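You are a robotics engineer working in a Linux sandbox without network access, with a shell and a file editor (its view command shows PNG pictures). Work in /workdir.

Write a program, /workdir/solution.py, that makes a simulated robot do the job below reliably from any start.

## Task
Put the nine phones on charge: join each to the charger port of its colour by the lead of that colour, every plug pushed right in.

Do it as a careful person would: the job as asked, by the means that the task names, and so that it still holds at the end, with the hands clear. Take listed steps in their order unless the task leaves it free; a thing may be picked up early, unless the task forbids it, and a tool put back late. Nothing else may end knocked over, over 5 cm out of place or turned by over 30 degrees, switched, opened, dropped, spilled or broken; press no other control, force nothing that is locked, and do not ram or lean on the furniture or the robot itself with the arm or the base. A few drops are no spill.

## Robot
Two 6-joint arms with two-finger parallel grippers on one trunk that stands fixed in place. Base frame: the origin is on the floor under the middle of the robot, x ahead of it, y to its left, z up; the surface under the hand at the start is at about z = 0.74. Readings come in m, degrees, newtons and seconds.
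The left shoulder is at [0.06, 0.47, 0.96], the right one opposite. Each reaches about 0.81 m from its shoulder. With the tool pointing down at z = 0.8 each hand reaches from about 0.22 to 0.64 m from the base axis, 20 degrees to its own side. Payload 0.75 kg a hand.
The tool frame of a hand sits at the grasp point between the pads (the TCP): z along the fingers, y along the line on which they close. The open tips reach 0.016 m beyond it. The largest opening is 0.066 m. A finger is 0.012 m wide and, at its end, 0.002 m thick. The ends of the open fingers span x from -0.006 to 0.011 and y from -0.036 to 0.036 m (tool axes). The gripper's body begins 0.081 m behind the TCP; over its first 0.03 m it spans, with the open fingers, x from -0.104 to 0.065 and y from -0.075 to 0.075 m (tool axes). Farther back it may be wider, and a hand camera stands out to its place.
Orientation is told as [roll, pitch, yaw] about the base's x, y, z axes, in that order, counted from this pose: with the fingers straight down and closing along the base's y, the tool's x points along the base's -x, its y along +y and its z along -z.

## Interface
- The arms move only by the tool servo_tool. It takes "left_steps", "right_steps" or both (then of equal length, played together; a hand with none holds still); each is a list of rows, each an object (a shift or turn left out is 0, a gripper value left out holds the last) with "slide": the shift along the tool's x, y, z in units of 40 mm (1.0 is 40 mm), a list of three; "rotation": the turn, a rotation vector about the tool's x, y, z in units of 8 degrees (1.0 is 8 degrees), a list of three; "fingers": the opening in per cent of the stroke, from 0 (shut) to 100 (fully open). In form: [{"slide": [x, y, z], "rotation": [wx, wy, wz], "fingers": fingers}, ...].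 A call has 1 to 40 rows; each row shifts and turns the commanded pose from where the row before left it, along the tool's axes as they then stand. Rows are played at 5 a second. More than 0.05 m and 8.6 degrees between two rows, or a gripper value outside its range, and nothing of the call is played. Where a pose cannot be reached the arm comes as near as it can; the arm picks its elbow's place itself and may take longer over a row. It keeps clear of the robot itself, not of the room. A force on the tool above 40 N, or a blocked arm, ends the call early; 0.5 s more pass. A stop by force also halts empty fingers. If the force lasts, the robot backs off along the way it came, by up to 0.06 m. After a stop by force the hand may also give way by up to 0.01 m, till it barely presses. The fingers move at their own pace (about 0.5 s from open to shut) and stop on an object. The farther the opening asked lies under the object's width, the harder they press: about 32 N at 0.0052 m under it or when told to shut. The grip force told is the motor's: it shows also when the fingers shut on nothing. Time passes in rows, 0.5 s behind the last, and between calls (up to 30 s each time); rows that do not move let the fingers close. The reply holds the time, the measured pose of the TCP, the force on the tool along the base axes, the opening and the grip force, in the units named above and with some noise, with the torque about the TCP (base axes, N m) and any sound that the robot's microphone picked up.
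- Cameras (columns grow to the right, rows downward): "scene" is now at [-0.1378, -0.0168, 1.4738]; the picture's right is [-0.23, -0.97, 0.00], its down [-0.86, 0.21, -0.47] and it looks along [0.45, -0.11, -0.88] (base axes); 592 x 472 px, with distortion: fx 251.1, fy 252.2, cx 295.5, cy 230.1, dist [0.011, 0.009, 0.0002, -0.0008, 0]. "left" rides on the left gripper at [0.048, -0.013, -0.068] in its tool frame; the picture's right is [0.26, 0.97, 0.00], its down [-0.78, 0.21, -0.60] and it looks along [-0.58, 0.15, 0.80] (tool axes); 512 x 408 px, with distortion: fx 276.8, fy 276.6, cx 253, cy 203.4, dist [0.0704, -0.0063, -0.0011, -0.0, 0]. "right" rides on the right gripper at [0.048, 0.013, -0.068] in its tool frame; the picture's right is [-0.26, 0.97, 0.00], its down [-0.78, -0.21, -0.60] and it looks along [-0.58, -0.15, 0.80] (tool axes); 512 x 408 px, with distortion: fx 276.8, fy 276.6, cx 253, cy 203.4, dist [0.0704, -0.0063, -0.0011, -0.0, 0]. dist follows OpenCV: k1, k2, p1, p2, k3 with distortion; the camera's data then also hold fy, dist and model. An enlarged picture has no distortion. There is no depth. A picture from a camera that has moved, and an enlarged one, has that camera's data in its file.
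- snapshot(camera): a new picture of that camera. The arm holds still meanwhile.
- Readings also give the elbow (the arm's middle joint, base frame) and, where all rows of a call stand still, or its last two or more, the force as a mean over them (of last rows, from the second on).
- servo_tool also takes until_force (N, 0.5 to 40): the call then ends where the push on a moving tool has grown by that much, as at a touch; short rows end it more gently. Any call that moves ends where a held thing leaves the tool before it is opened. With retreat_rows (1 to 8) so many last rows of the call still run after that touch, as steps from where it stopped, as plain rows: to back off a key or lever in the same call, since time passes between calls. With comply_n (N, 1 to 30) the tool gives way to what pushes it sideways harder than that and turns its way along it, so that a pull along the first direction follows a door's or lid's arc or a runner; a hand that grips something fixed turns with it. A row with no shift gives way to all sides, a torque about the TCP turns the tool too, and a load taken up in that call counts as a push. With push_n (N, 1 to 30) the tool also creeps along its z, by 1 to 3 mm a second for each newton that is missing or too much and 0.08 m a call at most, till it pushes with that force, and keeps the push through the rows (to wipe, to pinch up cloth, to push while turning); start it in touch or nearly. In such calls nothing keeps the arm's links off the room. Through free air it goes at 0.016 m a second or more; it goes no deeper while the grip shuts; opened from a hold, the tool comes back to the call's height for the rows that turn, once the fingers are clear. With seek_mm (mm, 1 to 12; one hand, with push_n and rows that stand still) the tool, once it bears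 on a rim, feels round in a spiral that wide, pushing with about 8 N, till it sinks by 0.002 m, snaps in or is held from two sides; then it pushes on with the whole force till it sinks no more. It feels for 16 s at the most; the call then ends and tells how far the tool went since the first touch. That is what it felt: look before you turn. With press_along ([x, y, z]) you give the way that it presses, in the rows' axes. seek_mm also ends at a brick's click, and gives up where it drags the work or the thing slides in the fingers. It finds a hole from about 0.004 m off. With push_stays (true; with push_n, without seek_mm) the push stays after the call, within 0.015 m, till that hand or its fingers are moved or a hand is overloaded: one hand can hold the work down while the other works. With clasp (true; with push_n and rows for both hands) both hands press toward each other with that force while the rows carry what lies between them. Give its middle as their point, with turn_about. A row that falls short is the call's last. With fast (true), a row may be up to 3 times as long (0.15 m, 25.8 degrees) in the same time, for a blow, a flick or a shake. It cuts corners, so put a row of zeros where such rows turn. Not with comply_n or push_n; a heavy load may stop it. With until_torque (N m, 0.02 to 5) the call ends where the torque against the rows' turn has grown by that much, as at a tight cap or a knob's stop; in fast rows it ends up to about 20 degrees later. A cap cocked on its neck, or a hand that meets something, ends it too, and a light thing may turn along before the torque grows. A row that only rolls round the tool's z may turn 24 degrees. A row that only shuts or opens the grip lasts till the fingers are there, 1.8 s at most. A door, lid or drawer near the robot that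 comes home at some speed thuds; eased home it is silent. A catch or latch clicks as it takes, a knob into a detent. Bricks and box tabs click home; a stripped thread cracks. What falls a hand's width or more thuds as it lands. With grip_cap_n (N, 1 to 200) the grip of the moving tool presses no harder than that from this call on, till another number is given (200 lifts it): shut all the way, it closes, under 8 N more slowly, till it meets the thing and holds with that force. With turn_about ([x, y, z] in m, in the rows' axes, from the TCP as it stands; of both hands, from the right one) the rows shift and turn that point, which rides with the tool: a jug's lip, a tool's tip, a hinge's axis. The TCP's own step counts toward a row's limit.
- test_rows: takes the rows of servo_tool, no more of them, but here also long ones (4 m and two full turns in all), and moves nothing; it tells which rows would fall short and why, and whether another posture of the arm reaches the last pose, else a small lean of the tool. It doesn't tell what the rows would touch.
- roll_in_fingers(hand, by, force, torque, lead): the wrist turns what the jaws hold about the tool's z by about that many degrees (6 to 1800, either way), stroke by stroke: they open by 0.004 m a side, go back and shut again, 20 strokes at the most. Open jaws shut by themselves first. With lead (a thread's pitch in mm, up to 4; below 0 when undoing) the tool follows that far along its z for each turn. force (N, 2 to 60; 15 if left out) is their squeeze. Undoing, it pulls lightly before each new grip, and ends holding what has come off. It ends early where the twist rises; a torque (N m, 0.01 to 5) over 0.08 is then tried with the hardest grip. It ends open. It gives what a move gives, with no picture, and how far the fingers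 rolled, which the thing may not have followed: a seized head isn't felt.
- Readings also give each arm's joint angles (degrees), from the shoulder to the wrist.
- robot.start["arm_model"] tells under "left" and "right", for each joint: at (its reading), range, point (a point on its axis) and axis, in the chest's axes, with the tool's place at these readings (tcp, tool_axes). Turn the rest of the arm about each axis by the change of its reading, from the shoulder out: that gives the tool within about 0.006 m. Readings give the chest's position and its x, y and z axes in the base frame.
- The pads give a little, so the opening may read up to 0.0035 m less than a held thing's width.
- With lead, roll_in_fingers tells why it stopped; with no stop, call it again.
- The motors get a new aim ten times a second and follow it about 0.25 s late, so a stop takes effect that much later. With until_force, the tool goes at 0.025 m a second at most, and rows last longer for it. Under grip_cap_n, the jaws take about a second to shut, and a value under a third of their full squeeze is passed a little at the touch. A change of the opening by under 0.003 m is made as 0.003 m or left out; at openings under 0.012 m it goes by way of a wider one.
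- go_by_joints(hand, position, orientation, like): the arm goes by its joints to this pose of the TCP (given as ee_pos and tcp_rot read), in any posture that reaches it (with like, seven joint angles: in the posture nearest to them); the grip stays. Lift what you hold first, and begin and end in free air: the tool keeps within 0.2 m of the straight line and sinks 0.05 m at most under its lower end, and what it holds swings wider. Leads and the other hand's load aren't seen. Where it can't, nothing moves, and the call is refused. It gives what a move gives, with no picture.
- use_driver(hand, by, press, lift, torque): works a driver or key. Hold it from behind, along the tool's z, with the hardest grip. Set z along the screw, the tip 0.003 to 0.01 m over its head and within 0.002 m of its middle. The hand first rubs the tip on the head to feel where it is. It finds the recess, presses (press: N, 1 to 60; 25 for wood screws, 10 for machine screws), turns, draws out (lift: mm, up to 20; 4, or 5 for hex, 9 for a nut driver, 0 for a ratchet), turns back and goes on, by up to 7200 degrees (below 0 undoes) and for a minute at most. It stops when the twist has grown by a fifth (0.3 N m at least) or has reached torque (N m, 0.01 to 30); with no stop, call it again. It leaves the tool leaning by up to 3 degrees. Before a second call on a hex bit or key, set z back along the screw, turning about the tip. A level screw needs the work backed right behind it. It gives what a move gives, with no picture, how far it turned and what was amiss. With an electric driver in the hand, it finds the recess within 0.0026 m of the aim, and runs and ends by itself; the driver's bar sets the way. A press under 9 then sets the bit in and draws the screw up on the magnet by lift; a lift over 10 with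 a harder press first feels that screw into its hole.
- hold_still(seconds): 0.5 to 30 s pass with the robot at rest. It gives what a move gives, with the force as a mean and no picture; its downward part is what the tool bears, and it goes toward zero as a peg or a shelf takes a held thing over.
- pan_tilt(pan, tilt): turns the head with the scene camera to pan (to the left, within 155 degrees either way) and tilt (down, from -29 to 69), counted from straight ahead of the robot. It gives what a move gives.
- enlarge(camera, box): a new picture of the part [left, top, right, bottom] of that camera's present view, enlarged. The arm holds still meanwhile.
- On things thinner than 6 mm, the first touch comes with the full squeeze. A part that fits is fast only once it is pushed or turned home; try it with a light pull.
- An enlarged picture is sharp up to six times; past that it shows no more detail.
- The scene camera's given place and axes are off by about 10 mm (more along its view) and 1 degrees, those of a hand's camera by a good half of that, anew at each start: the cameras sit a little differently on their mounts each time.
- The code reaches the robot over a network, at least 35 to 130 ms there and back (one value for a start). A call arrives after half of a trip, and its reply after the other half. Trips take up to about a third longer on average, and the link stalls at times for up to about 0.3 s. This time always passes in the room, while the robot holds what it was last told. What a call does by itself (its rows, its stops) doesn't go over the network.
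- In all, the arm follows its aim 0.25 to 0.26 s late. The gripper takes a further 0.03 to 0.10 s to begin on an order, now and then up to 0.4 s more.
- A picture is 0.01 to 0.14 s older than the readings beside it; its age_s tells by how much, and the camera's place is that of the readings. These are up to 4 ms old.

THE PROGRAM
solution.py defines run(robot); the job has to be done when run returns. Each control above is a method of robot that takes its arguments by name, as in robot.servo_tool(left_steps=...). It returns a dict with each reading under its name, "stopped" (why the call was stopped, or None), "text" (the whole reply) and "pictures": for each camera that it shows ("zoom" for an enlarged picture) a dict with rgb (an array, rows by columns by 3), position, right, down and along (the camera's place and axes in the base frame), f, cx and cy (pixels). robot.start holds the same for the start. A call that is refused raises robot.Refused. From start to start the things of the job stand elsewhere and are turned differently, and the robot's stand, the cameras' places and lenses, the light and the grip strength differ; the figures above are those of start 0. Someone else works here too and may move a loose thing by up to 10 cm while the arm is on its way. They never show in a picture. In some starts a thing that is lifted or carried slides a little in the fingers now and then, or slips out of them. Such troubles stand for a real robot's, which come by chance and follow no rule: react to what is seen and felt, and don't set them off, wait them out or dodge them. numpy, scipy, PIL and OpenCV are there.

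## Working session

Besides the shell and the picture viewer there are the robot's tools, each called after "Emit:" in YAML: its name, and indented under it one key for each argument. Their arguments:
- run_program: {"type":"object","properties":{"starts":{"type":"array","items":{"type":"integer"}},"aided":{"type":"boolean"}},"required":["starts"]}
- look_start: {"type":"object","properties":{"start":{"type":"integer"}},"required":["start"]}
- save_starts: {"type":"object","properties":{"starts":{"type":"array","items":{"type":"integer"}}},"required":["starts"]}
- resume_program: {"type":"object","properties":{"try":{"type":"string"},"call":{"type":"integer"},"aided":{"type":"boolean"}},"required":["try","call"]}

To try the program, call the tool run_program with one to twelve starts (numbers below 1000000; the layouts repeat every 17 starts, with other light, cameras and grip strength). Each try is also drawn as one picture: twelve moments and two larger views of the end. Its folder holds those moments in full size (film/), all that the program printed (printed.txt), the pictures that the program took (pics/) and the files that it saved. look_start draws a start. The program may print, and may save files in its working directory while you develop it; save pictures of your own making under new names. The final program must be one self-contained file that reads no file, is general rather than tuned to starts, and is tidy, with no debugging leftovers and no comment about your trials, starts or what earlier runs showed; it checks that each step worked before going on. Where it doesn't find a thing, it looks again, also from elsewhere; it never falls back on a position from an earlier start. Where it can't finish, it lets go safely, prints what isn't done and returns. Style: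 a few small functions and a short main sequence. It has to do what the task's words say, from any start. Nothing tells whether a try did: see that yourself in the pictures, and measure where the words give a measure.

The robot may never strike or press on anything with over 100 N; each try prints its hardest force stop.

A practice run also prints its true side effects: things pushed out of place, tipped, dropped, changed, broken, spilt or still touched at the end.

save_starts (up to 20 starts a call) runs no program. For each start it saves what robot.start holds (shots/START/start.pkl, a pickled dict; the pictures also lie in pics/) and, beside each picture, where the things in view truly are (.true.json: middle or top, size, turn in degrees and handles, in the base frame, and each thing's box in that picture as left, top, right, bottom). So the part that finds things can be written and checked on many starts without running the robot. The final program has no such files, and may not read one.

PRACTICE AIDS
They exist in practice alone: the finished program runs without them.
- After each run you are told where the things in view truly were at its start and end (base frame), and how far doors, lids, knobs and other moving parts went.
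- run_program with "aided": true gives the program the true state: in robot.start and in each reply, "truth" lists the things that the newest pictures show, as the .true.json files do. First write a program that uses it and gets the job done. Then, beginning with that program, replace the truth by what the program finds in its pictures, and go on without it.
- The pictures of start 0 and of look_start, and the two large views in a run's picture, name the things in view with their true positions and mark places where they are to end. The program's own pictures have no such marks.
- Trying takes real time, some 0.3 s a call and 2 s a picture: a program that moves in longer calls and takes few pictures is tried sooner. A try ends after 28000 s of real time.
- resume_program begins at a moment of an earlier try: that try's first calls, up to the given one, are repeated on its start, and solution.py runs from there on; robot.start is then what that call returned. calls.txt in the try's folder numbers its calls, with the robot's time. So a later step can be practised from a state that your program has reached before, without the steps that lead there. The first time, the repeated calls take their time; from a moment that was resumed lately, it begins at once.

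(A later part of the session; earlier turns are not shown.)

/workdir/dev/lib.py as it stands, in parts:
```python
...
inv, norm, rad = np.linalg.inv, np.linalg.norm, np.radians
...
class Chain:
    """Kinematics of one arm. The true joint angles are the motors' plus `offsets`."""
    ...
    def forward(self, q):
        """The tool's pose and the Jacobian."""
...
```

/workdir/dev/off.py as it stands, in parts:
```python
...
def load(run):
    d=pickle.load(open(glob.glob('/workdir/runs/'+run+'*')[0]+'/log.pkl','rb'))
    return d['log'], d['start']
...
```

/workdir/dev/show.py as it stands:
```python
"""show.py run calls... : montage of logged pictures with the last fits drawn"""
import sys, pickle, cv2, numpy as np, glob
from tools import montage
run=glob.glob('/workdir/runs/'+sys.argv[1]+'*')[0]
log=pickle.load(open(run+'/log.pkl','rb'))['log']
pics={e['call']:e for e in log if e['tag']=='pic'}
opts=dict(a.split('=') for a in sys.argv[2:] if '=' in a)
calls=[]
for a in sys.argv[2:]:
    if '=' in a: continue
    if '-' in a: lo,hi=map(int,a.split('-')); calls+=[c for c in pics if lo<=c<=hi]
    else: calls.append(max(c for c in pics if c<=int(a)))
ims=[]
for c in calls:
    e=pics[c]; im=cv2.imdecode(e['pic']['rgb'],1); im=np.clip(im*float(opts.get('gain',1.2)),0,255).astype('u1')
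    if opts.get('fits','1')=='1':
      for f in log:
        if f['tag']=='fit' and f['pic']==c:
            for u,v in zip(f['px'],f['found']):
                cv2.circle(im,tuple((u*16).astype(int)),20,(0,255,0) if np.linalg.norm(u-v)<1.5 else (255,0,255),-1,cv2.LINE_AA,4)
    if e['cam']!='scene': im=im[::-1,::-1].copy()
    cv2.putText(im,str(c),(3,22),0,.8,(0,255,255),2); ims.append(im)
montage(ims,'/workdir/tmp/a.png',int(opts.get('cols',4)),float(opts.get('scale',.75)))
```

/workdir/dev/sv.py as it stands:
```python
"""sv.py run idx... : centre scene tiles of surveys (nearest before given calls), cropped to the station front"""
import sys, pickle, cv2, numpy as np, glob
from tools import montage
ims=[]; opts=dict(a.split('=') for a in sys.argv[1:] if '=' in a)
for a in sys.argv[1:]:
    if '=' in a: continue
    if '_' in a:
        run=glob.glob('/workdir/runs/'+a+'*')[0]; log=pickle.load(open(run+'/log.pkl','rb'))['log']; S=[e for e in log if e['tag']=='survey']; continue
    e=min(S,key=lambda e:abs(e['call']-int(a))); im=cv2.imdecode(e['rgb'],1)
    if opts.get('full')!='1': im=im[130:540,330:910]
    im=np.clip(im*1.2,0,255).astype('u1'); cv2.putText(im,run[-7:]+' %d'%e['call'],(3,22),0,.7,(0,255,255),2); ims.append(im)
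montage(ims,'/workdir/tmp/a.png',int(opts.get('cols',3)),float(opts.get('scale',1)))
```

Emit:
run_program:
  starts: [35,38,42]

```text
start 35: the program ran to its end; ended at 344 s after 383 calls; force stops 0; side effects: none; picture: runs/022_start35/film.png
truly, at the start (base frame, m): red charging lead middle [0.256, 0.225, 0.742]; red large plug middle [0.336, 0.243, 0.744], turned -92.0 degrees; red small plug middle [0.332, 0.201, 0.743], turned -92.0 degrees; blue charging lead middle [0.425, -0.268, 0.742]; blue large plug middle [0.484, -0.236, 0.744], turned -74.0 degrees; blue small plug middle [0.493, -0.277, 0.743], turned -74.0 degrees; yellow charging lead middle [0.317, 0.405, 0.742]; yellow large plug middle [0.392, 0.438, 0.744], turned -81.0 degrees; yellow small plug middle [0.397, 0.396, 0.743], turned -81.0 degrees; green charging lead middle [0.449, -0.407, 0.742]; green large plug middle [0.523, -0.372, 0.744], turned -79.0 degrees; green small plug middle [0.529, -0.414, 0.743], turned -79.0 degrees; pink charging lead middle [0.307, -0.14, 0.742]; pink large plug middle [0.385, -0.114, 0.744], turned -86.0 degrees; pink small plug middle [0.385, -0.156, 0.743], turned -86.0 degrees; orange charging lead middle [0.603, 0.286, 0.742]
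truly, at the end (base frame, m): red charging lead middle [0.256, 0.225, 0.742]; red large plug middle [0.336, 0.243, 0.744], turned -92.0 degrees; red small plug middle [0.332, 0.201, 0.743], turned -92.0 degrees; blue charging lead middle [0.425, -0.268, 0.742]; blue large plug middle [0.484, -0.236, 0.744], turned -74.0 degrees; blue small plug middle [0.493, -0.277, 0.743], turned -74.0 degrees; yellow charging lead middle [0.317, 0.405, 0.742]; yellow large plug middle [0.392, 0.438, 0.744], turned -81.0 degrees; yellow small plug middle [0.397, 0.396, 0.743], turned -81.0 degrees; green charging lead middle [0.449, -0.407, 0.742]; green large plug middle [0.523, -0.372, 0.744], turned -79.0 degrees; pink large plug middle [0.649, -0.45, 0.745], turned -98.0 degrees; orange charging lead middle [0.603, 0.286, 0.742]; orange large plug middle [0.665, 0.335, 0.744], turned -61.0 degrees; orange small plug middle [0.683, 0.297, 0.743], turned -61.0 degrees; teal charging lead middle [0.441, 0.413, 0.742]
", line 1446, in run
    job.fetch_end(colour, LARGE, False).insert(colour)
    ~~~~~~~~~~~~~^^^^^^^^^^^^^^^^^^^^^^
  File "solution.py", line 1317, in fetch_end
    hand = self.pick(colour, kind, place, grips, wanted)
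  File "solution.py", line 1222, in pick
    hand.pick(colour, kind, place, wanted)
    ~~~~~~~~~^^^^^^^^^^^^^^^^^^^^^^^^^^^^^
  File "solution.py", line 896, in pick
    plug = self.spot(colour, kind, guess)
  File "solution.py", line 887, in spot
    raise Trouble("%s is not where it was" % plug_name(colour, kind))
<run_path>.Trouble: the purple large plug is not where it was

start 38: the program ran to its end; ended at 96 s after 89 calls; force stops 1, the hardest at 43 N; side effects: ch purple lead c is still touched; picture: runs/022_start38/film.png
truly, at the start (base frame, m): red charging lead middle [0.245, 0.325, 0.742]; red large plug middle [0.325, 0.309, 0.744], turned -116.0 degrees; red small plug middle [0.305, 0.272, 0.743], turned -116.0 degrees; blue charging lead middle [0.412, -0.247, 0.742]; blue large plug middle [0.493, -0.258, 0.744], turned -112.0 degrees; blue small plug middle [0.475, -0.296, 0.743], turned -112.0 degrees; yellow charging lead middle [0.368, 0.459, 0.742]; yellow large plug middle [0.445, 0.485, 0.744], turned -86.0 degrees; yellow small plug middle [0.446, 0.443, 0.743], turned -86.0 degrees; green charging lead middle [0.533, -0.423, 0.742]; green large plug middle [0.589, -0.364, 0.744], turned -58.0 degrees; green small plug middle [0.609, -0.401, 0.743], turned -58.0 degrees; pink charging lead middle [0.351, -0.136, 0.742]; pink large plug middle [0.432, -0.126, 0.744], turned -98.0 degrees; pink small plug middle [0.424, -0.167, 0.743], turned -98.0 degrees; orange charging lead middle [0.668, 0.33, 0.742]
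truly, at the end (base frame, m): red charging lead middle [0.245, 0.325, 0.742]; red large plug middle [0.325, 0.309, 0.744], turned -116.0 degrees; red small plug middle [0.305, 0.272, 0.743], turned -116.0 degrees; blue charging lead middle [0.412, -0.247, 0.742]; blue large plug middle [0.493, -0.258, 0.744], turned -112.0 degrees; blue small plug middle [0.475, -0.296, 0.743], turned -112.0 degrees; yellow charging lead middle [0.368, 0.459, 0.742]; yellow large plug middle [0.445, 0.485, 0.744], turned -86.0 degrees; yellow small plug middle [0.446, 0.443, 0.743], turned -86.0 degrees; green charging lead middle [0.533, -0.423, 0.742]; green large plug middle [0.589, -0.364, 0.744], turned -58.0 degrees; pink charging lead middle [0.606, -0.3, 0.743]; pink large plug middle [0.681, -0.275, 0.745], turned -92.0 degrees; orange charging lead middle [0.668, 0.33, 0.742]; orange large plug middle [0.746, 0.306, 0.744], turned -122.0 degrees; orange small plug middle [0.722, 0.271, 0.743], turned -122.0 degrees
~~~~~~~~~^^^^^^^^
  File "solution.py", line 1301, in fetch_lead
    hand = self.pick(colour, SMALL, plugs[SMALL], grips, wanted)
  File "solution.py", line 1222, in pick
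    hand.pick(colour, kind, place, wanted)
    ~~~~~~~~~^^^^^^^^^^^^^^^^^^^^^^^^^^^^^
  File "solution.py", line 914, in pick
    self.fingers(0)
    ~~~~~~~~~~~~^^^
  File "solution.py", line 308, in fingers
    self.play([self.aim] * 3, opening)
    ~~~~~~~~~^^^^^^^^^^^^^^^^^^^^^^^^^
  File "solution.py", line 219, in play
    raise Trouble("the %s arm was stopped" % self.side)
<run_path>.Trouble: the right arm was stopped

start 42: the program ran to its end; ended at 374 s after 420 calls; force stops 0; side effects: none; picture: runs/022_start42/film.png
truly, at the start (base frame, m): red charging lead middle [0.345, 0.186, 0.742]; red large plug middle [0.427, 0.194, 0.744], turned -99.0 degrees; red small plug middle [0.418, 0.153, 0.743], turned -99.0 degrees; blue charging lead middle [0.463, -0.43, 0.742]; blue large plug middle [0.531, -0.385, 0.744], turned -72.0 degrees; blue small plug middle [0.542, -0.426, 0.743], turned -72.0 degrees; yellow charging lead middle [0.263, 0.291, 0.742]; yellow large plug middle [0.344, 0.301, 0.744], turned -97.0 degrees; yellow small plug middle [0.336, 0.26, 0.743], turned -97.0 degrees; green charging lead middle [0.565, -0.586, 0.742]; green large plug middle [0.623, -0.529, 0.744], turned -60.0 degrees; green small plug middle [0.642, -0.566, 0.743], turned -60.0 degrees; pink charging lead middle [0.344, -0.381, 0.742]; pink large plug middle [0.405, -0.326, 0.744], turned -62.0 degrees; pink small plug middle [0.422, -0.364, 0.743], turned -62.0 degrees; orange charging lead middle [0.56, 0.164, 0.742]
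truly, at the end (base frame, m): red charging lead middle [0.345, 0.186, 0.742]; red large plug middle [0.427, 0.194, 0.744], turned -99.0 degrees; red small plug middle [0.418, 0.153, 0.743], turned -99.0 degrees; blue charging lead middle [0.463, -0.43, 0.742]; blue large plug middle [0.531, -0.385, 0.744], turned -72.0 degrees; blue small plug middle [0.542, -0.426, 0.743], turned -72.0 degrees; yellow charging lead middle [0.263, 0.291, 0.742]; yellow large plug middle [0.344, 0.301, 0.744], turned -97.0 degrees; yellow small plug middle [0.336, 0.26, 0.743], turned -97.0 degrees; green charging lead middle [0.565, -0.586, 0.742]; green large plug middle [0.623, -0.529, 0.744], turned -60.0 degrees; green small plug middle [0.642, -0.566, 0.743], turned -60.0 degrees; pink charging lead middle [0.344, -0.381, 0.742]; pink large plug middle [0.405, -0.326, 0.744], turned -62.0 degrees; pink small plug middle [0.422, -0.364, 0.743], turned -62.0 degrees; orange charging lead middle [0.56, 0.164, 0.742]
```

```bash
cd /workdir/dev; for s in 35 42; do grep -E "TRIAL|crossed|held|view" ../runs/022_start$s/log.txt | cut -c1-210; done; tail -32 ../runs/022_start38/log.txt | head -12 | cut -c1-200; python sv.py 022_start35 380 022_start42 380 420 cols=3 scale=0.9
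```

```text
18 right view 0 4 4 0.11235630584264657 [-0.18  0.09 -0.02  3.11 -0.63  3.07] [482.55  29.89 761.  ] 0.30431704277290705
20 right view 0 5 9 0.2086937390914447 [-0.39 -0.04  0.17  3.36 -1.67  2.16] [483.13  34.86 761.  ] 0.8792497425515111
22 right view 25 5 14 0.28855993021801674 [-0.3  -0.2   0.48  3.5  -1.96  2.16] [481.    35.71 761.  ] 0.5687467930004456
24 right view -30 4 13 0.35766280719909505 [-0.34 -0.1   0.36  3.49 -2.    2.05] [481.11  36.24 761.  ] 0.6755246440216967
26 right view 0 5 17 0.4799451772995753 [-0.32  0.    0.23  3.39 -2.04  2.15] [481.82  37.11 761.  ] 0.6234778865129852
72    held 0.82 [ 0.25 -0.16  2.31  0.18  0.98 -0.15] 0.0108
75    held 0.92 [-0.74 -0.5  -0.06  0.13  0.15  0.18] 0.0108
78    held 0.97 [-0.41 -0.24 -0.    0.   -0.39 -0.  ] 0.0108
81    crossed [ 0.46  0.2   1.02 -0.03 -0.03  0.  ] [array([ 1.32, -0.23, -0.55])]
93 TRIAL (0, 0) None d [0.55 2.27 2.53 2.73] y [2.18 2.   2.12 1.92] z [ 0.19  0.17  0.06 -0.03] 
108 TRIAL (1, 0) None d [0.7  2.33 2.94 3.98] y [1.44 2.12 2.33 2.14] z [ 0.08  0.07  0.17 -0.08] 
123 TRIAL (-1, 0) None d [1.62 1.79 1.78 1.99] y [-0.57 -0.15 -0.03  0.27] z [ 0.03 -0.16 -0.19 -0.29] 
138 TRIAL (0, 1) None d [0.3  2.03 2.71 3.68] y [0.33 0.51 1.06 1.64] z [ 0.19  0.49 -0.17  0.61] 
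153 TRIAL (0, -1) None d [0.35 2.16 3.07 3.96] y [1.64 1.91 1.81 1.71] z [-0.15 -0.29 -0.3  -0.06] 
158    held 0.78 [-0.23 -0.29 -0.34  0.03 -0.2   0.03] 0.0108
161    held 0.85 [-0.48 -0.51 -0.15  0.09 -0.11 -0.04] 0.0108
164    held 0.85 [-0.68 -0.47 -0.31 -0.13 -0.04  0.16] 0.0108
167    crossed [ 0.54  1.01  0.97 -0.02 -0.04 -0.01] [array([ 0.38, -0.06, -0.15])]
181 TRIAL (2, 0) (5, 0.0025, 2) d [1.03 1.7  1.69 1.9  2.   2.21] y [2.38 3.34 3.52 2.54 2.64 2.59] z [-0.23  0.06 -0.07 -0.04 -0.23 -0.23] 
198 TRIAL (-2, 0) (5, 0.0025, 2) d [0.42 1.64 2.76 2.73 2.84 3.69] y [-0.51 -1.01  0.03 -0.02  0.12  0.28] z [-0.15 -0.34 -0.25 -0.41 -0.41  0.07] 
215 TRIAL (0, 2) (5, 0.0025, 2) d [1.46 2.13 2.61 2.63 2.82 3.75] y [-0.3   0.29  0.72  1.02  1.15  1.25] z [ 1.65  0.16  0.19  1.22 -0.09  0.54] 
232 TRIAL (0, -2) (5, 0.0025, 2) d [1.05 1.66 2.55 2.73 2.85 3.78] y [1.93 2.66 2.32 2.28 2.57 2.1 ] z [-0.52 -0.63 -0.76 -0.71 -0.79 -0.55] 
249 TRIAL (2, 2) (5, 0.0025, 2) d [1.16 1.53 1.62 2.38 2.58 3.46] y [2.51 3.13 3.32 1.52 1.39 1.24] z [ 2.24  2.26  2.22  1.36 -0.03  0.1 ] 
254    held 0.84 [ 0.35 -0.39 -1.02 -0.2  -2.07  0.07] 0.0108
257    held 0.85 [-1.09 -0.59  0.15  0.05  0.43  0.04] 0.0108
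260    held 0.83 [-0.22 -0.33 -0.61 -0.2  -0.43  0.05] 0.0108
263    crossed [ 0.43  0.29  0.86 -0.09 -0.03  0.  ] [array([ 1.62, -0.29, -0.71])]
277 TRIAL (2, 0) (5, 0.0025, 0) d [0.81 1.93 1.93 2.3  2.51 4.03] y [2.08 2.83 3.03 2.55 2.78 2.05] z [-0.58 -0.38 -0.49 -0.46 -0.54 -0.54] 
294 TRIAL (-2, 0) (5, 0.0025, 0) d [1.68 2.01 1.81 1.67 1.56 1.76] y [-1.44 -1.08 -0.44 -1.08 -0.87 -0.77] z [-0.6  -0.36 -0.45  0.17 -0.34 -0.54] 
311 TRIAL (0, 2) (5, 0.0025, 0) d [1.07 2.03 2.02 2.61 2.82 4.17] y [0.42 0.8  1.07 0.8  0.99 0.69] z [2.26 1.95 1.93 0.21 0.12 1.07] 
328 TRIAL (0, -2) (5, 0.0025, 0) d [0.96 2.07 3.08 3.16 3.37 4.4 ] y [1.54 2.12 2.31 2.39 2.51 2.  ] z [-0.2  -0.23 -0.43 -0.08 -0.57 -0.43] 
345 TRIAL (2, 2) (5, 0.0025, 0) d [1.67 2.06 1.95 1.91 1.91 1.9 ] y [2.68 3.17 3.21 3.28 3.33 3.46] z [2.33 2.3  2.08 2.1  1.7  1.48] 
350    held 0.8 [ 0.13 -0.29 -0.62 -0.06  0.18 -0.06] 0.0108
353    held 0.87 [-0.65 -0.49 -0.4  -0.01  0.14 -0.03] 0.0108
356    held 0.85 [-0.12 -0.41 -0.56 -0.23 -0.12  0.21] 0.0108
359    crossed [ 0.44  0.18  0.94  0.17 -0.03 -0.01] [array([ 1.23, -0.23, -0.54])]
18 right view 0 7 7 0.09726266202250644 [-0.01  0.09  0.01  1.52 -1.33  1.35] [ 477.78 -114.99  761.  ] 1.923446127529455
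20 right view 0 6 13 0.15132793166658987 [ 0.39  0.21  0.34  0.27 -0.9   3.91] [ 477.7  -119.05  761.  ] 0.8110199264906063
22 right view 25 7 20 0.145142939701901 [ 0.46  0.06  0.52  0.36 -1.07  3.96] [ 476.8  -118.33  761.  ] 0.5811140293418524
24 right view -30 7 24 0.35471105882757914 [ 0.38  0.57 -0.    0.   -0.87  4.11] [ 478.57 -118.11  761.  ] 0.8159061327695296
66    held 0.93 [ 1.44  0.07  0.99 -0.12 -0.21 -0.12] 0.0108
69    held 0.83 [-0.66 -0.25 -0.2  -0.07  0.46 -0.05] 0.0108
72    held 0.96 [-0.67 -0.19 -0.08 -0.16 -0.19  0.2 ] 0.0108
75    crossed [-0.31  0.15 -0.02 -0.1  -0.03  0.02] [array([0.23, 0.08, 0.04]), array([ 0.06, -0.04, -0.14])]
87 TRIAL (0, 0) None d [0.78 2.19 3.19 5.33] y [ 0.23 -0.01 -0.09  0.21] z [ 0.06  0.05 -0.19  0.04] 
102 TRIAL (1, 0) None d [1.38 2.58 3.58 4.51] y [1.92 1.61 1.63 1.22] z [-0.28 -0.3  -0.41  0.07] 
117 TRIAL (-1, 0) None d [0.57 2.11 2.9  4.64] y [-0.22 -0.92 -0.09  0.57] z [0.52 0.88 0.04 0.76] 
132 TRIAL (0, 1) None d [0.96 2.49 3.09 4.82] y [0.43 0.73 0.95 0.99] z [-0.1  -0.13 -0.2   0.33] 
147 TRIAL (0, -1) None d [1.39 2.5  3.6  5.12] y [1.52 1.8  1.39 1.  ] z [-0.29 -0.33 -0.57 -0.61] 
152    held 0.93 [-0.24 -0.18 -0.37  0.07 -0.12 -0.26] 0.0108
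155    held 0.81 [-1.53 -0.58 -0.37  0.05  0.7  -0.08] 0.0108
158    held 0.94 [-0.1  -0.49 -0.43 -0.01 -0.39  0.21] 0.0108
161    crossed [ 1.42  0.32 -0.52 -0.08 -0.03  0.01] [array([-0.95, -0.23,  0.43]), array([-1.41,  0.19,  0.38])]
175 TRIAL (2, 0) (5, 0.0025, 2) d [0.11 0.2  0.2  0.1  0.19 0.39] y [2.39 2.37 2.51 2.83 2.76 2.76] z [-1.4  -1.46 -1.4  -1.37 -1.44 -1.65] 
192 TRIAL (-2, 0) (5, 0.0025, 2) d [-0.09  0.1   0.09 -0.05  0.05  0.05] y [-1.52 -1.49 -1.43 -1.67 -1.51 -1.51] z [-0.56 -0.84 -0.89 -2.39 -2.55 -2.65] 
209 TRIAL (0, 2) (5, 0.0025, 2) d [-0.67  1.49  1.47  1.76  2.57  3.09] y [0.36 0.39 0.51 0.48 0.61 0.82] z [0.32 1.71 1.31 0.89 0.59 0.81] 
226 TRIAL (0, -2) (5, 0.0025, 2) d [-0.07 -0.18 -0.08 -0.18 -0.08 -0.09] y [0.08 0.94 1.01 0.78 0.74 0.76] z [-3.45 -3.86 -3.93 -3.9  -3.91 -4.13] 
243 TRIAL (2, 2) (5, 0.0025, 2) d [0.05 1.05 1.55 2.17 2.46 3.06] y [1.31 0.91 0.78 0.71 0.64 0.43] z [0.69 0.48 0.31 0.62 0.24 0.04] 
248    held 0.94 [-0.27 -0.03 -0.62  0.13 -0.16 -0.16] 0.0108
251    held 0.81 [-0.93 -0.61  0.02  0.02  0.59  0.03] 0.0108
254    held 0.98 [-0.52 -0.03 -0.35 -0.03 -0.69  0.13] 0.0108
257    crossed [-0.32  0.7   0.08 -0.06 -0.03  0.02] [array([ 0.41,  0.08, -0.37]), array([ 0.41, -0.01,  0.07])]
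271 TRIAL (2, 0) (5, 0.0025, 0) d [1.5  2.6  2.69 2.36 2.46 2.46] y [2.33 2.14 2.16 1.96 1.97 1.98] z [-0.22 -0.64 -0.8  -1.54 -1.65 -1.75] 
288 TRIAL (-2, 0) (5, 0.0025, 0) d [0.78 2.49 2.99 3.51 3.6  4.53] y [-1.66 -1.39 -1.11 -0.88 -0.86 -0.39] z [-0.35 -0.59 -0.67 -0.36 -0.33  0.14] 
305 TRIAL (0, 2) (5, 0.0025, 0) d [1.1  2.63 4.25 5.04 5.12 5.54] y [0.41 0.62 0.32 0.18 0.24 0.09] z [0.81 1.58 1.71 0.69 0.23 0.73] 
322 TRIAL (0, -2) (5, 0.0025, 0) d [1.23 2.34 2.23 2.11 2.2  2.3 ] y [-0.8  -0.04  0.09  0.37  0.4   0.41] z [-2.06 -1.87 -2.03 -3.38 -3.45 -3.56] 
339 TRIAL (2, 2) (5, 0.0025, 0) d [1.86 2.35 2.34 2.33 2.43 2.52] y [2.33 2.3  2.48 2.47 2.54 2.53] z [1.96 1.69 1.42 1.19 0.91 0.77] 
344    held 0.81 [-1.16 -0.42 -0.41 -0.03  1.02  0.15] 0.0108
347    held 0.8 [-0.64 -0.57 -0.53 -0.02  0.24  0.06] 0.0108
350    held 1.0 [-0.15 -0.29 -0.32 -0.12 -0.43  0.14] 0.0108
353    crossed [ 0.21  0.74 -0.06 -0.16 -0.02  0.01] [array([ 0.47,  0.11, -0.1 ]), array([-0.18,  0.01, -0.01])]
390    held 1.0 [ 1.09 -0.27  0.76  0.   -0.13  0.  ] 0.0147
393    held 0.92 [-0.76 -0.39 -0.06  0.    0.17 -0.01] 0.0147
396    held 0.97 [-0.66 -0.35 -0.14  0.11 -0.04  0.06] 0.0147
399    crossed [-0.21  0.05 -0.52 -0.06 -0.01  0.  ] [array([ 0.94, -0.14, -0.39])]
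63    at grip [-1.19 -0.58  0.44  0.13  0.04  0.05]
75 locate white {'large': (array([ 238.89, -498.14]), -6), 'small': (array([ 235.71, -547.06]), -12)}
78 locate purple {'large': (array([-131.52, -360.47]), -30), 'small': (array([-153.4 , -395.96]), -30)}
81    spot 0.89 0.78 [ 2.54  0.48 -3.07 -0.29 -2.05  0.96] [ 4.44 -2.85 -3.07]
81   pick right 30 [-148.96 -398.81  -20.79] [ -0.82  -1.92 -29.02]
83    near 0.54 [ 1.39 -0.94  0.56  0.33 -0.43  0.22]
87    at grip [-2.12  2.11 -3.16 -0.43 -0.63 -0.19]
88   TEXT 95.6 stopped in row 1 (right hand): the force on the tool passed its limit at 43 N (the readings are from after the stop); the commanded pose is now the measured one
88 STOPPED stopped in row 1 (right hand): the force on the tool passed its limit at 43 N (the readings are from after the stop); the commanded pose is now the measured one
89 Traceback (most recent call last):
  File "solution.py", line 1392, in run
    try: main(Spy(robot))
```

View /workdir/tmp/a.png

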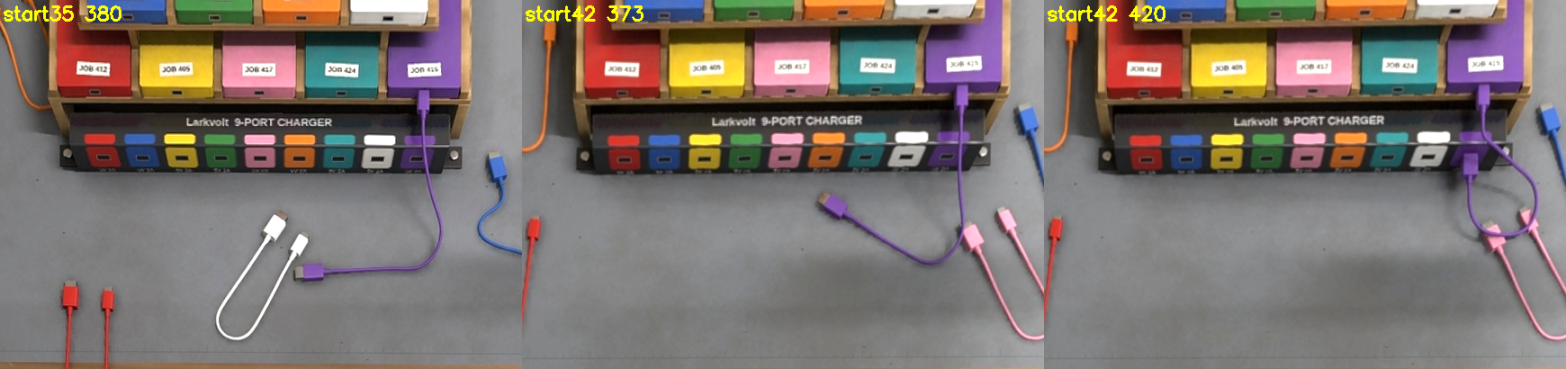

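```bash
cd /workdir/dev; awk '$1>=70 && $1<=108' ../runs/022_start35/log.txt | cut -c1-150; cp ../tmp/a.png ../tmp/b.png
```

```text
72    held 0.82 [ 0.25 -0.16  2.31  0.18  0.98 -0.15] 0.0108
73    port False 0.0 [0. 0. 0. 0. 0. 0.] nose [-23.88  40.61   2.43]
75    held 0.92 [-0.74 -0.5  -0.06  0.13  0.15  0.18] 0.0108
76    port False 0.0 [0. 0. 0. 0. 0. 0.] nose [-41.88  38.56   1.44]
78    held 0.97 [-0.41 -0.24 -0.    0.   -0.39 -0.  ] 0.0108
79    port False 0.0 [0. 0. 0. 0. 0. 0.] nose [-25.31 -37.34   8.3 ]
81    port False 0.63 [ 1.78 -0.02  0.48 -0.03 -0.03  0.  ] nose [-22.44   5.22  -2.02]
81    crossed [ 0.46  0.2   1.02 -0.03 -0.03  0.  ] [array([ 1.32, -0.23, -0.55])]
83      gap 15 [-14.79   1.    -0.34]
85    port False 1.0 [ 0.04  1.08 -0.09 -0.01 -0.02  0.  ] nose [-9.88 -0.47 -0.14]
85      gap 10 [-9.84 -0.48 -0.16]
86      gap 6 [-6.02  1.56 -0.64]
88    port False 1.0 [-0.01 -0.05 -0.1  -0.   -0.    0.  ] nose [-2.58 -0.32 -0.48]
88      gap 3 [-2.58 -0.32 -0.47]
89      gap 0.5 [-0.91  1.04 -0.26]
90      gap -1.5 [0.55 2.18 0.19]
93 TRIAL (0, 0) None d [0.55 2.27 2.53 2.73] y [2.18 2.   2.12 1.92] z [ 0.19  0.17  0.06 -0.03] 
98      gap 15 [-14.51   0.9    0.68]
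100    port False 0.65 [ 0.03  0.01  0.07 -0.01 -0.03  0.  ] nose [-10.4    1.92   0.3 ]
100      gap 10 [-10.37   1.91   0.28]
101      gap 6 [-5.71  1.33  0.53]
103    port False 0.71 [-0.01  0.   -0.23  0.   -0.   -0.  ] nose [-3.35  0.33 -0.45]
103      gap 3 [-3.36  0.33 -0.45]
104      gap 0.5 [-0.27  1.42  0.37]
105      gap -1.5 [0.7  1.44 0.08]
108 TRIAL (1, 0) None d [0.7  2.33 2.94 3.98] y [1.44 2.12 2.33 2.14] z [ 0.08  0.07  0.17 -0.08] 
```

```bash
cd /workdir/dev; cat > a16.py <<'E'
from off import *
import sys
log,start=load(sys.argv[1]); ch=Chain(start,'right'); last=None
for e in log:
    if int(sys.argv[2])<=e['call']<=int(sys.argv[3]):
        if e['tag']=='play':
            last=e['q']; print(e['call'],'play dq',np.degrees(e['q']-e['q0']),'aim-q',np.degrees(e['path'][-1]-e['q']))
        if e['tag']=='cam' and last is not None:
            print(e['call'],'   cam dq',np.degrees(e['q']-last),(ch.forward(e['q'])[0]-ch.forward(last)[0])[:3,3]*1e3, 'age',[x['pic'].get('age_s') for x in log if x['tag']=='pic' and x['call']==e['call']])
E
python a16.py 022_start35 70 108; python show.py 022_start35 72 73 76 78 79 81 85 88 cols=4
```

```text
70 play dq [  2.78   9.65  12.76 -13.79 -18.84  20.89] aim-q [ 0.25 -0.53  0.37 -1.   -0.4   1.12]
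71 play dq [ -0.11   8.28 -15.3    4.8    4.76  -6.42] aim-q [-0.2  -0.19 -1.43 -0.18  0.5  -0.22]
72    cam dq [-0.01  0.09 -0.1   0.06  0.06 -0.12] [ 0.16  0.01 -0.39] age [0.085]
73    cam dq [-0.01  0.11 -0.12  0.06  0.07 -0.1 ] [ 0.16  0.09 -0.49] age [0.108]
74 play dq [ 1.81 -1.4   3.19 -2.49  0.27  3.11] aim-q [ 0.08 -2.2   0.34 -0.64 -0.18  0.86]
75    cam dq [ 0.   -0.05  0.13 -0.    0.05 -0.03] [-0.43 -0.65 -0.18] age [0.1]
76    cam dq [ 0.   -0.13  0.23 -0.04  0.05  0.01] [-0.63 -0.97  0.04] age [0.113]
77 play dq [-7.89 -7.22 12.56 -3.67 -8.04 -0.36] aim-q [-0.11 -1.93  0.11 -0.59 -0.17 -0.15]
78    cam dq [ 0.05 -0.05  0.09 -0.08  0.07  0.1 ] [-0.5  -0.22  0.06] age [0.104]
79    cam dq [ 0.05 -0.08  0.14 -0.1   0.04  0.11] [-0.59 -0.29  0.06] age [0.117]
80 play dq [ 3.36  5.87 -9.05  2.41  3.9  -0.7 ] aim-q [ 0.14 -0.33 -1.11 -0.18  0.03 -0.32]
81    cam dq [-0.    0.09 -0.16  0.08  0.17 -0.16] [ 0.3  -0.   -0.12] age [0.109]
82 play dq [ 0.   -0.03  0.04  0.21  0.02 -0.28] aim-q [ 0.02 -1.11 -0.54 -0.24  0.04 -0.27]
83 play dq [-0.98 -0.04 -0.52  0.73 -0.14 -1.89] aim-q [-0.17 -1.99 -1.05 -0.21  0.15 -0.15]
84 play dq [-0.44  0.46 -1.03  0.55  0.21 -0.87] aim-q [-0.2  -0.42 -1.06 -0.2   0.18 -0.29]
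85    cam dq [ 0.01  0.08 -0.08  0.04  0.16 -0.12] [-0.03 -0.27 -0.4 ] age [0.104]
86 play dq [-0.15  0.68 -1.22  0.45  0.33 -0.87] aim-q [-0.32 -0.62 -0.85 -0.18  0.02 -0.14]
87 play dq [-0.43  0.16 -0.46  0.31 -0.   -0.72] aim-q [-0.19 -0.51 -1.   -0.14  0.15 -0.02]
88    cam dq [ 0.01  0.03  0.07 -0.12  0.01  0.12] [-0.22 -0.41 -0.58] age [0.098]
89 play dq [-0.05  0.27 -0.57  0.28  0.12 -0.36] aim-q [-0.35 -0.53 -1.04 -0.03  0.14 -0.24]
90 play dq [-0.04  0.18 -0.41  0.1   0.03 -0.19] aim-q [-0.52 -0.5  -1.08  0.11  0.22 -0.46]
91 play dq [-0.2   0.21 -0.5   0.57  0.21 -0.59] aim-q [-1.35 -0.74 -1.15 -0.77 -0.07 -0.08]
92 play dq [-0.06  0.15 -0.43  0.64  0.46 -1.12] aim-q [-2.19 -0.82 -1.37 -1.56 -0.56  0.7 ]
93 play dq [ 0.01  0.03 -0.01 -0.16  0.01  0.4 ] aim-q [-2.98 -0.95 -1.69 -1.71 -0.67  0.25]
94 play dq [-0.04  0.01  0.03 -0.24  0.05  0.26] aim-q [-0.05 -1.25 -0.46 -0.01  0.01 -0.36]
95 play dq [ 0.5  -0.73  1.87 -0.78 -0.26  0.94] aim-q [ 0.23 -2.16  0.08 -0.31 -0.06  0.51]
96 play dq [ 0.79 -0.95  2.14 -1.07 -0.3   1.64] aim-q [ 0.13 -2.13  0.18 -0.2  -0.08  0.2 ]
97 play dq [ 1.11 -0.53  1.27 -1.07 -0.67  2.65] aim-q [ 0.08 -2.04 -0.03 -0.28 -0.06  0.29]
98 play dq [-1.   -0.05 -1.01  0.84  0.15 -1.25] aim-q [-0.22 -2.04 -0.89 -0.35 -0.16 -0.11]
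99 play dq [-0.24  0.57 -1.09  0.31  0.24 -0.64] aim-q [-0.41 -0.55 -0.82 -0.15 -0.21 -0.46]
100    cam dq [-0.02  0.01  0.07  0.   -0.05 -0.07] [-0.15 -0.31 -0.47] age [0.117]
101 play dq [-0.45  0.38 -0.77  0.36 -0.01 -0.65] aim-q [-0.34 -0.52 -0.95 -0.07 -0.   -0.58]
102 play dq [-0.26  0.22 -0.31  0.12 -0.07 -0.35] aim-q [-0.34 -0.4  -1.28  0.15  0.2  -0.87]
103    cam dq [-0.01  0.1  -0.06  0.04  0.05 -0.12] [ 0.02 -0.19 -0.71] age [0.087]
104 play dq [-0.22  0.26 -0.66  0.36 -0.05 -0.61] aim-q [-0.33 -0.43 -1.17  0.03  0.31 -0.67]
105 play dq [-0.    0.28 -0.53  0.16  0.5  -0.24] aim-q [-0.49 -0.47 -1.11  0.11 -0.06 -0.86]
106 play dq [-0.18  0.24 -0.58  0.74  0.17 -1.24] aim-q [-1.35 -0.72 -1.12 -0.93 -0.32  0.14]
107 play dq [-0.02  0.1  -0.21  0.04  0.12 -0.18] aim-q [-2.23 -0.76 -1.55 -1.13 -0.47 -0.  ]
108 play dq [-0.09  0.08 -0.05 -0.13 -0.16 -0.04] aim-q [-2.95 -0.9  -1.9  -1.27 -0.39 -0.08]
```

View /workdir/tmp/a.png

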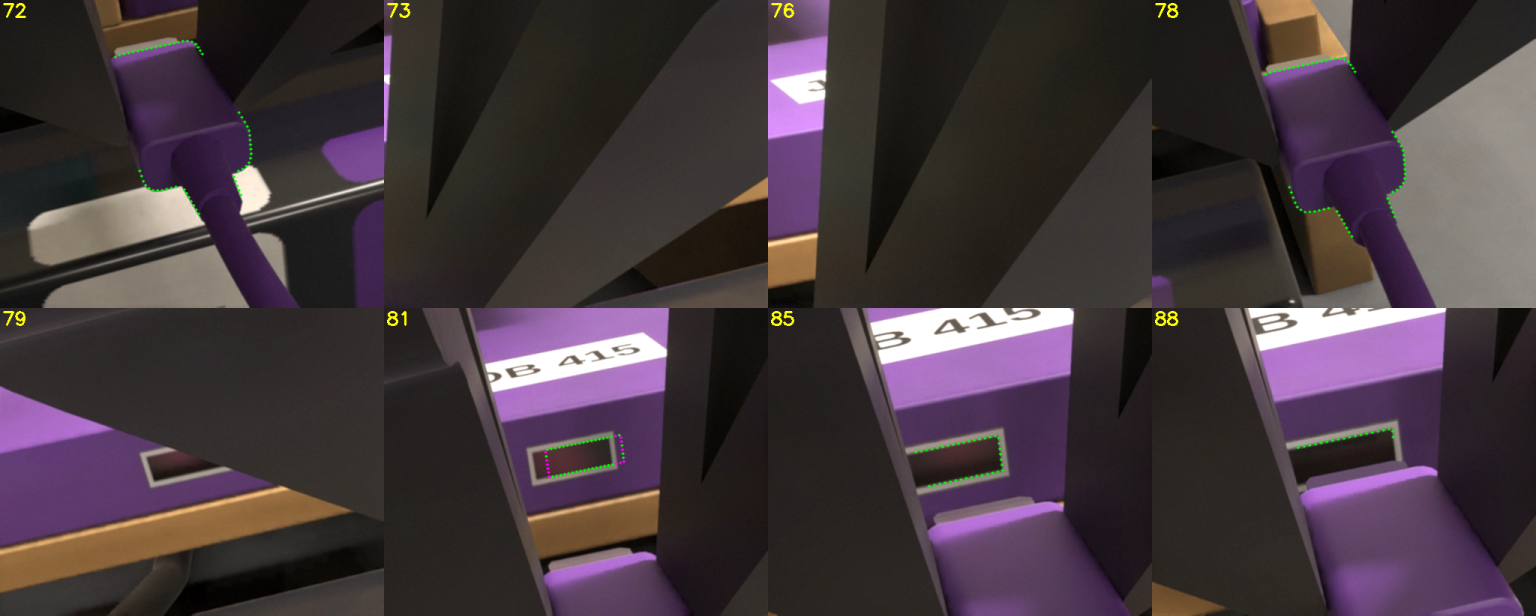

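```bash
cd /workdir/dev; cat > a17.py <<'E'
from off import *
log,start=load(sys.argv[1]); lo,hi=int(sys.argv[2]),int(sys.argv[3])
for e in log:
    if lo<=e['call']<=hi and e['tag']=='play':
        r=[x for x in log if x['tag']=='reply' and x['call']==e['call']][0]['r']; s=e['side']
        print(e['call'],s,'aim',np.degrees(e['path'][-1]).round(1),'aim-q',np.degrees(e['path'][-1]-e['q']),r[s+'_ee_pos'],r[s+'_contact_force'],r[s+'_width'])
E
python a17.py 022_start38 78 89; grep -E "view|fingers" ../runs/022_start38/log.txt | cut -c1-130; python - <<'E'
from off import *
# apparent force in free air against q5 and elbow
rows=[]
for run in ('021_start35','021_start38','021_start47','021_start42'):
    log,start=load(run); R={x['call']:x['r'] for x in log if x['tag']=='reply'}
    for e in log:
        if e['tag']=='play' and e['call'] in R:
            r=R[e['call']]; s=e['side']
            if r[s+'_ee_pos'][2]>.87: rows.append([*np.degrees(e['q']),norm(r[s+'_contact_force'])])
r=np.array(rows); print(len(r),np.percentile(r[:,6],[50,90,99,100])); print(r[np.argsort(-r[:,6])[:6]])
E
python show.py 022_start38 80 81 83 cols=3
```

```text
79 right aim [ 51.8   2.8 146.4 -52.9  39.7 125.5] aim-q [ 0.28  0.36 -0.2  -0.34 -0.25  0.06] [0.288, -0.3465, 0.8284] [1.4, -0.4, 3.2] 0.0659
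82 right aim [ 44.7  19.4 145.1 -82.2  31.7 150.4] aim-q [-0.06  0.01 -0.7  -0.14 -0.16 -0.22] [0.3196, -0.3592, 0.7656] [-2.0, -1.0, 3.7] 0.0243
84 right aim [ 44.4  20.8 145.8 -86.6  31.6 155. ] aim-q [-0.03 -0.07  0.05 -0.15  0.27  0.5 ] [0.3219, -0.3584, 0.7599] [0.1, 2.2, 3.1] 0.0243
85 right aim [ 44.9  22.  145.9 -88.5  31.8 157.4] aim-q [-0.01  0.82 -0.18 -0.17 -0.26  0.33] [0.3221, -0.3581, 0.7597] [-7.9, 0.1, 24.3] 0.0251
86 right aim [ 44.6  22.  144.9 -88.5  31.8 157.4] aim-q [-0.48  0.68 -1.07 -0.25 -0.51  0.38] [0.3222, -0.3579, 0.7596] [-13.4, -4.2, 24.1] 0.0253
87 right aim [ 44.6  22.  144.9 -88.5  31.8 157.4] aim-q [-0.49  0.67 -1.03 -0.4  -0.54  0.43] [0.3222, -0.3579, 0.7596] [-14.2, -4.6, 25.5] 0.0254
88 right aim [ 44.6  22.  144.9 -88.5  31.8 157.4] aim-q [-0.5   0.7  -1.14 -1.2  -0.86  0.65] [0.3211, -0.3602, 0.7598] [-1.4, 0.5, 1.0] 0.017
13 right fingers 0.83 [ 0.85 -1.02  2.37 -0.36 -0.06  0.06]
15 right fingers 0.66 [ 1.67  1.04 -3.7  -0.22 -0.03  0.17]
17 right fingers 0.9 [ 0.09 -0.03 -0.18 -0.18  0.02 -0.08]
20 right view 0 6 6 0.028489025687701064 [-0.03  0.08  0.04  1.05 -0.12  0.21] [481.23  29.32 761.  ] -0.014633389971192259
22 right view 0 6 12 0.08221073630957312 [-0.    0.19  0.24  0.45 -0.55  0.76] [482.26  29.69 761.  ] -0.08784693567299531
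24 right view 25 6 18 0.16746527113915877 [ 0.03 -0.16  0.72  0.67 -0.64  0.76] [480.3   28.41 761.  ] -0.20016214139592237
26 right view -30 6 23 0.3744936111020592 [-0.03  0.21  0.23  0.57 -0.81  0.56] [481.52  31.07 761.  ] -0.019872491339586785
    self.fingers(0)
  File "solution.py", line 308, in fingers
318 [ 5.54  9.89 17.38 20.42]
[[ 54.51  50.    32.18 -16.56  80.29  42.65  20.42]
 [ 54.47  43.39  45.17 -23.14  76.7   56.66  18.77]
 [ 59.65  52.75  31.96 -33.13  76.3   55.19  18.73]
 [ 56.21  53.97  27.04 -19.81  89.68  52.62  17.38]
 [ 55.27  49.76  33.19 -18.51  80.19  57.26  17.37]
 [  0.05  43.08  50.63   1.68  55.6    2.75  16.81]]
```

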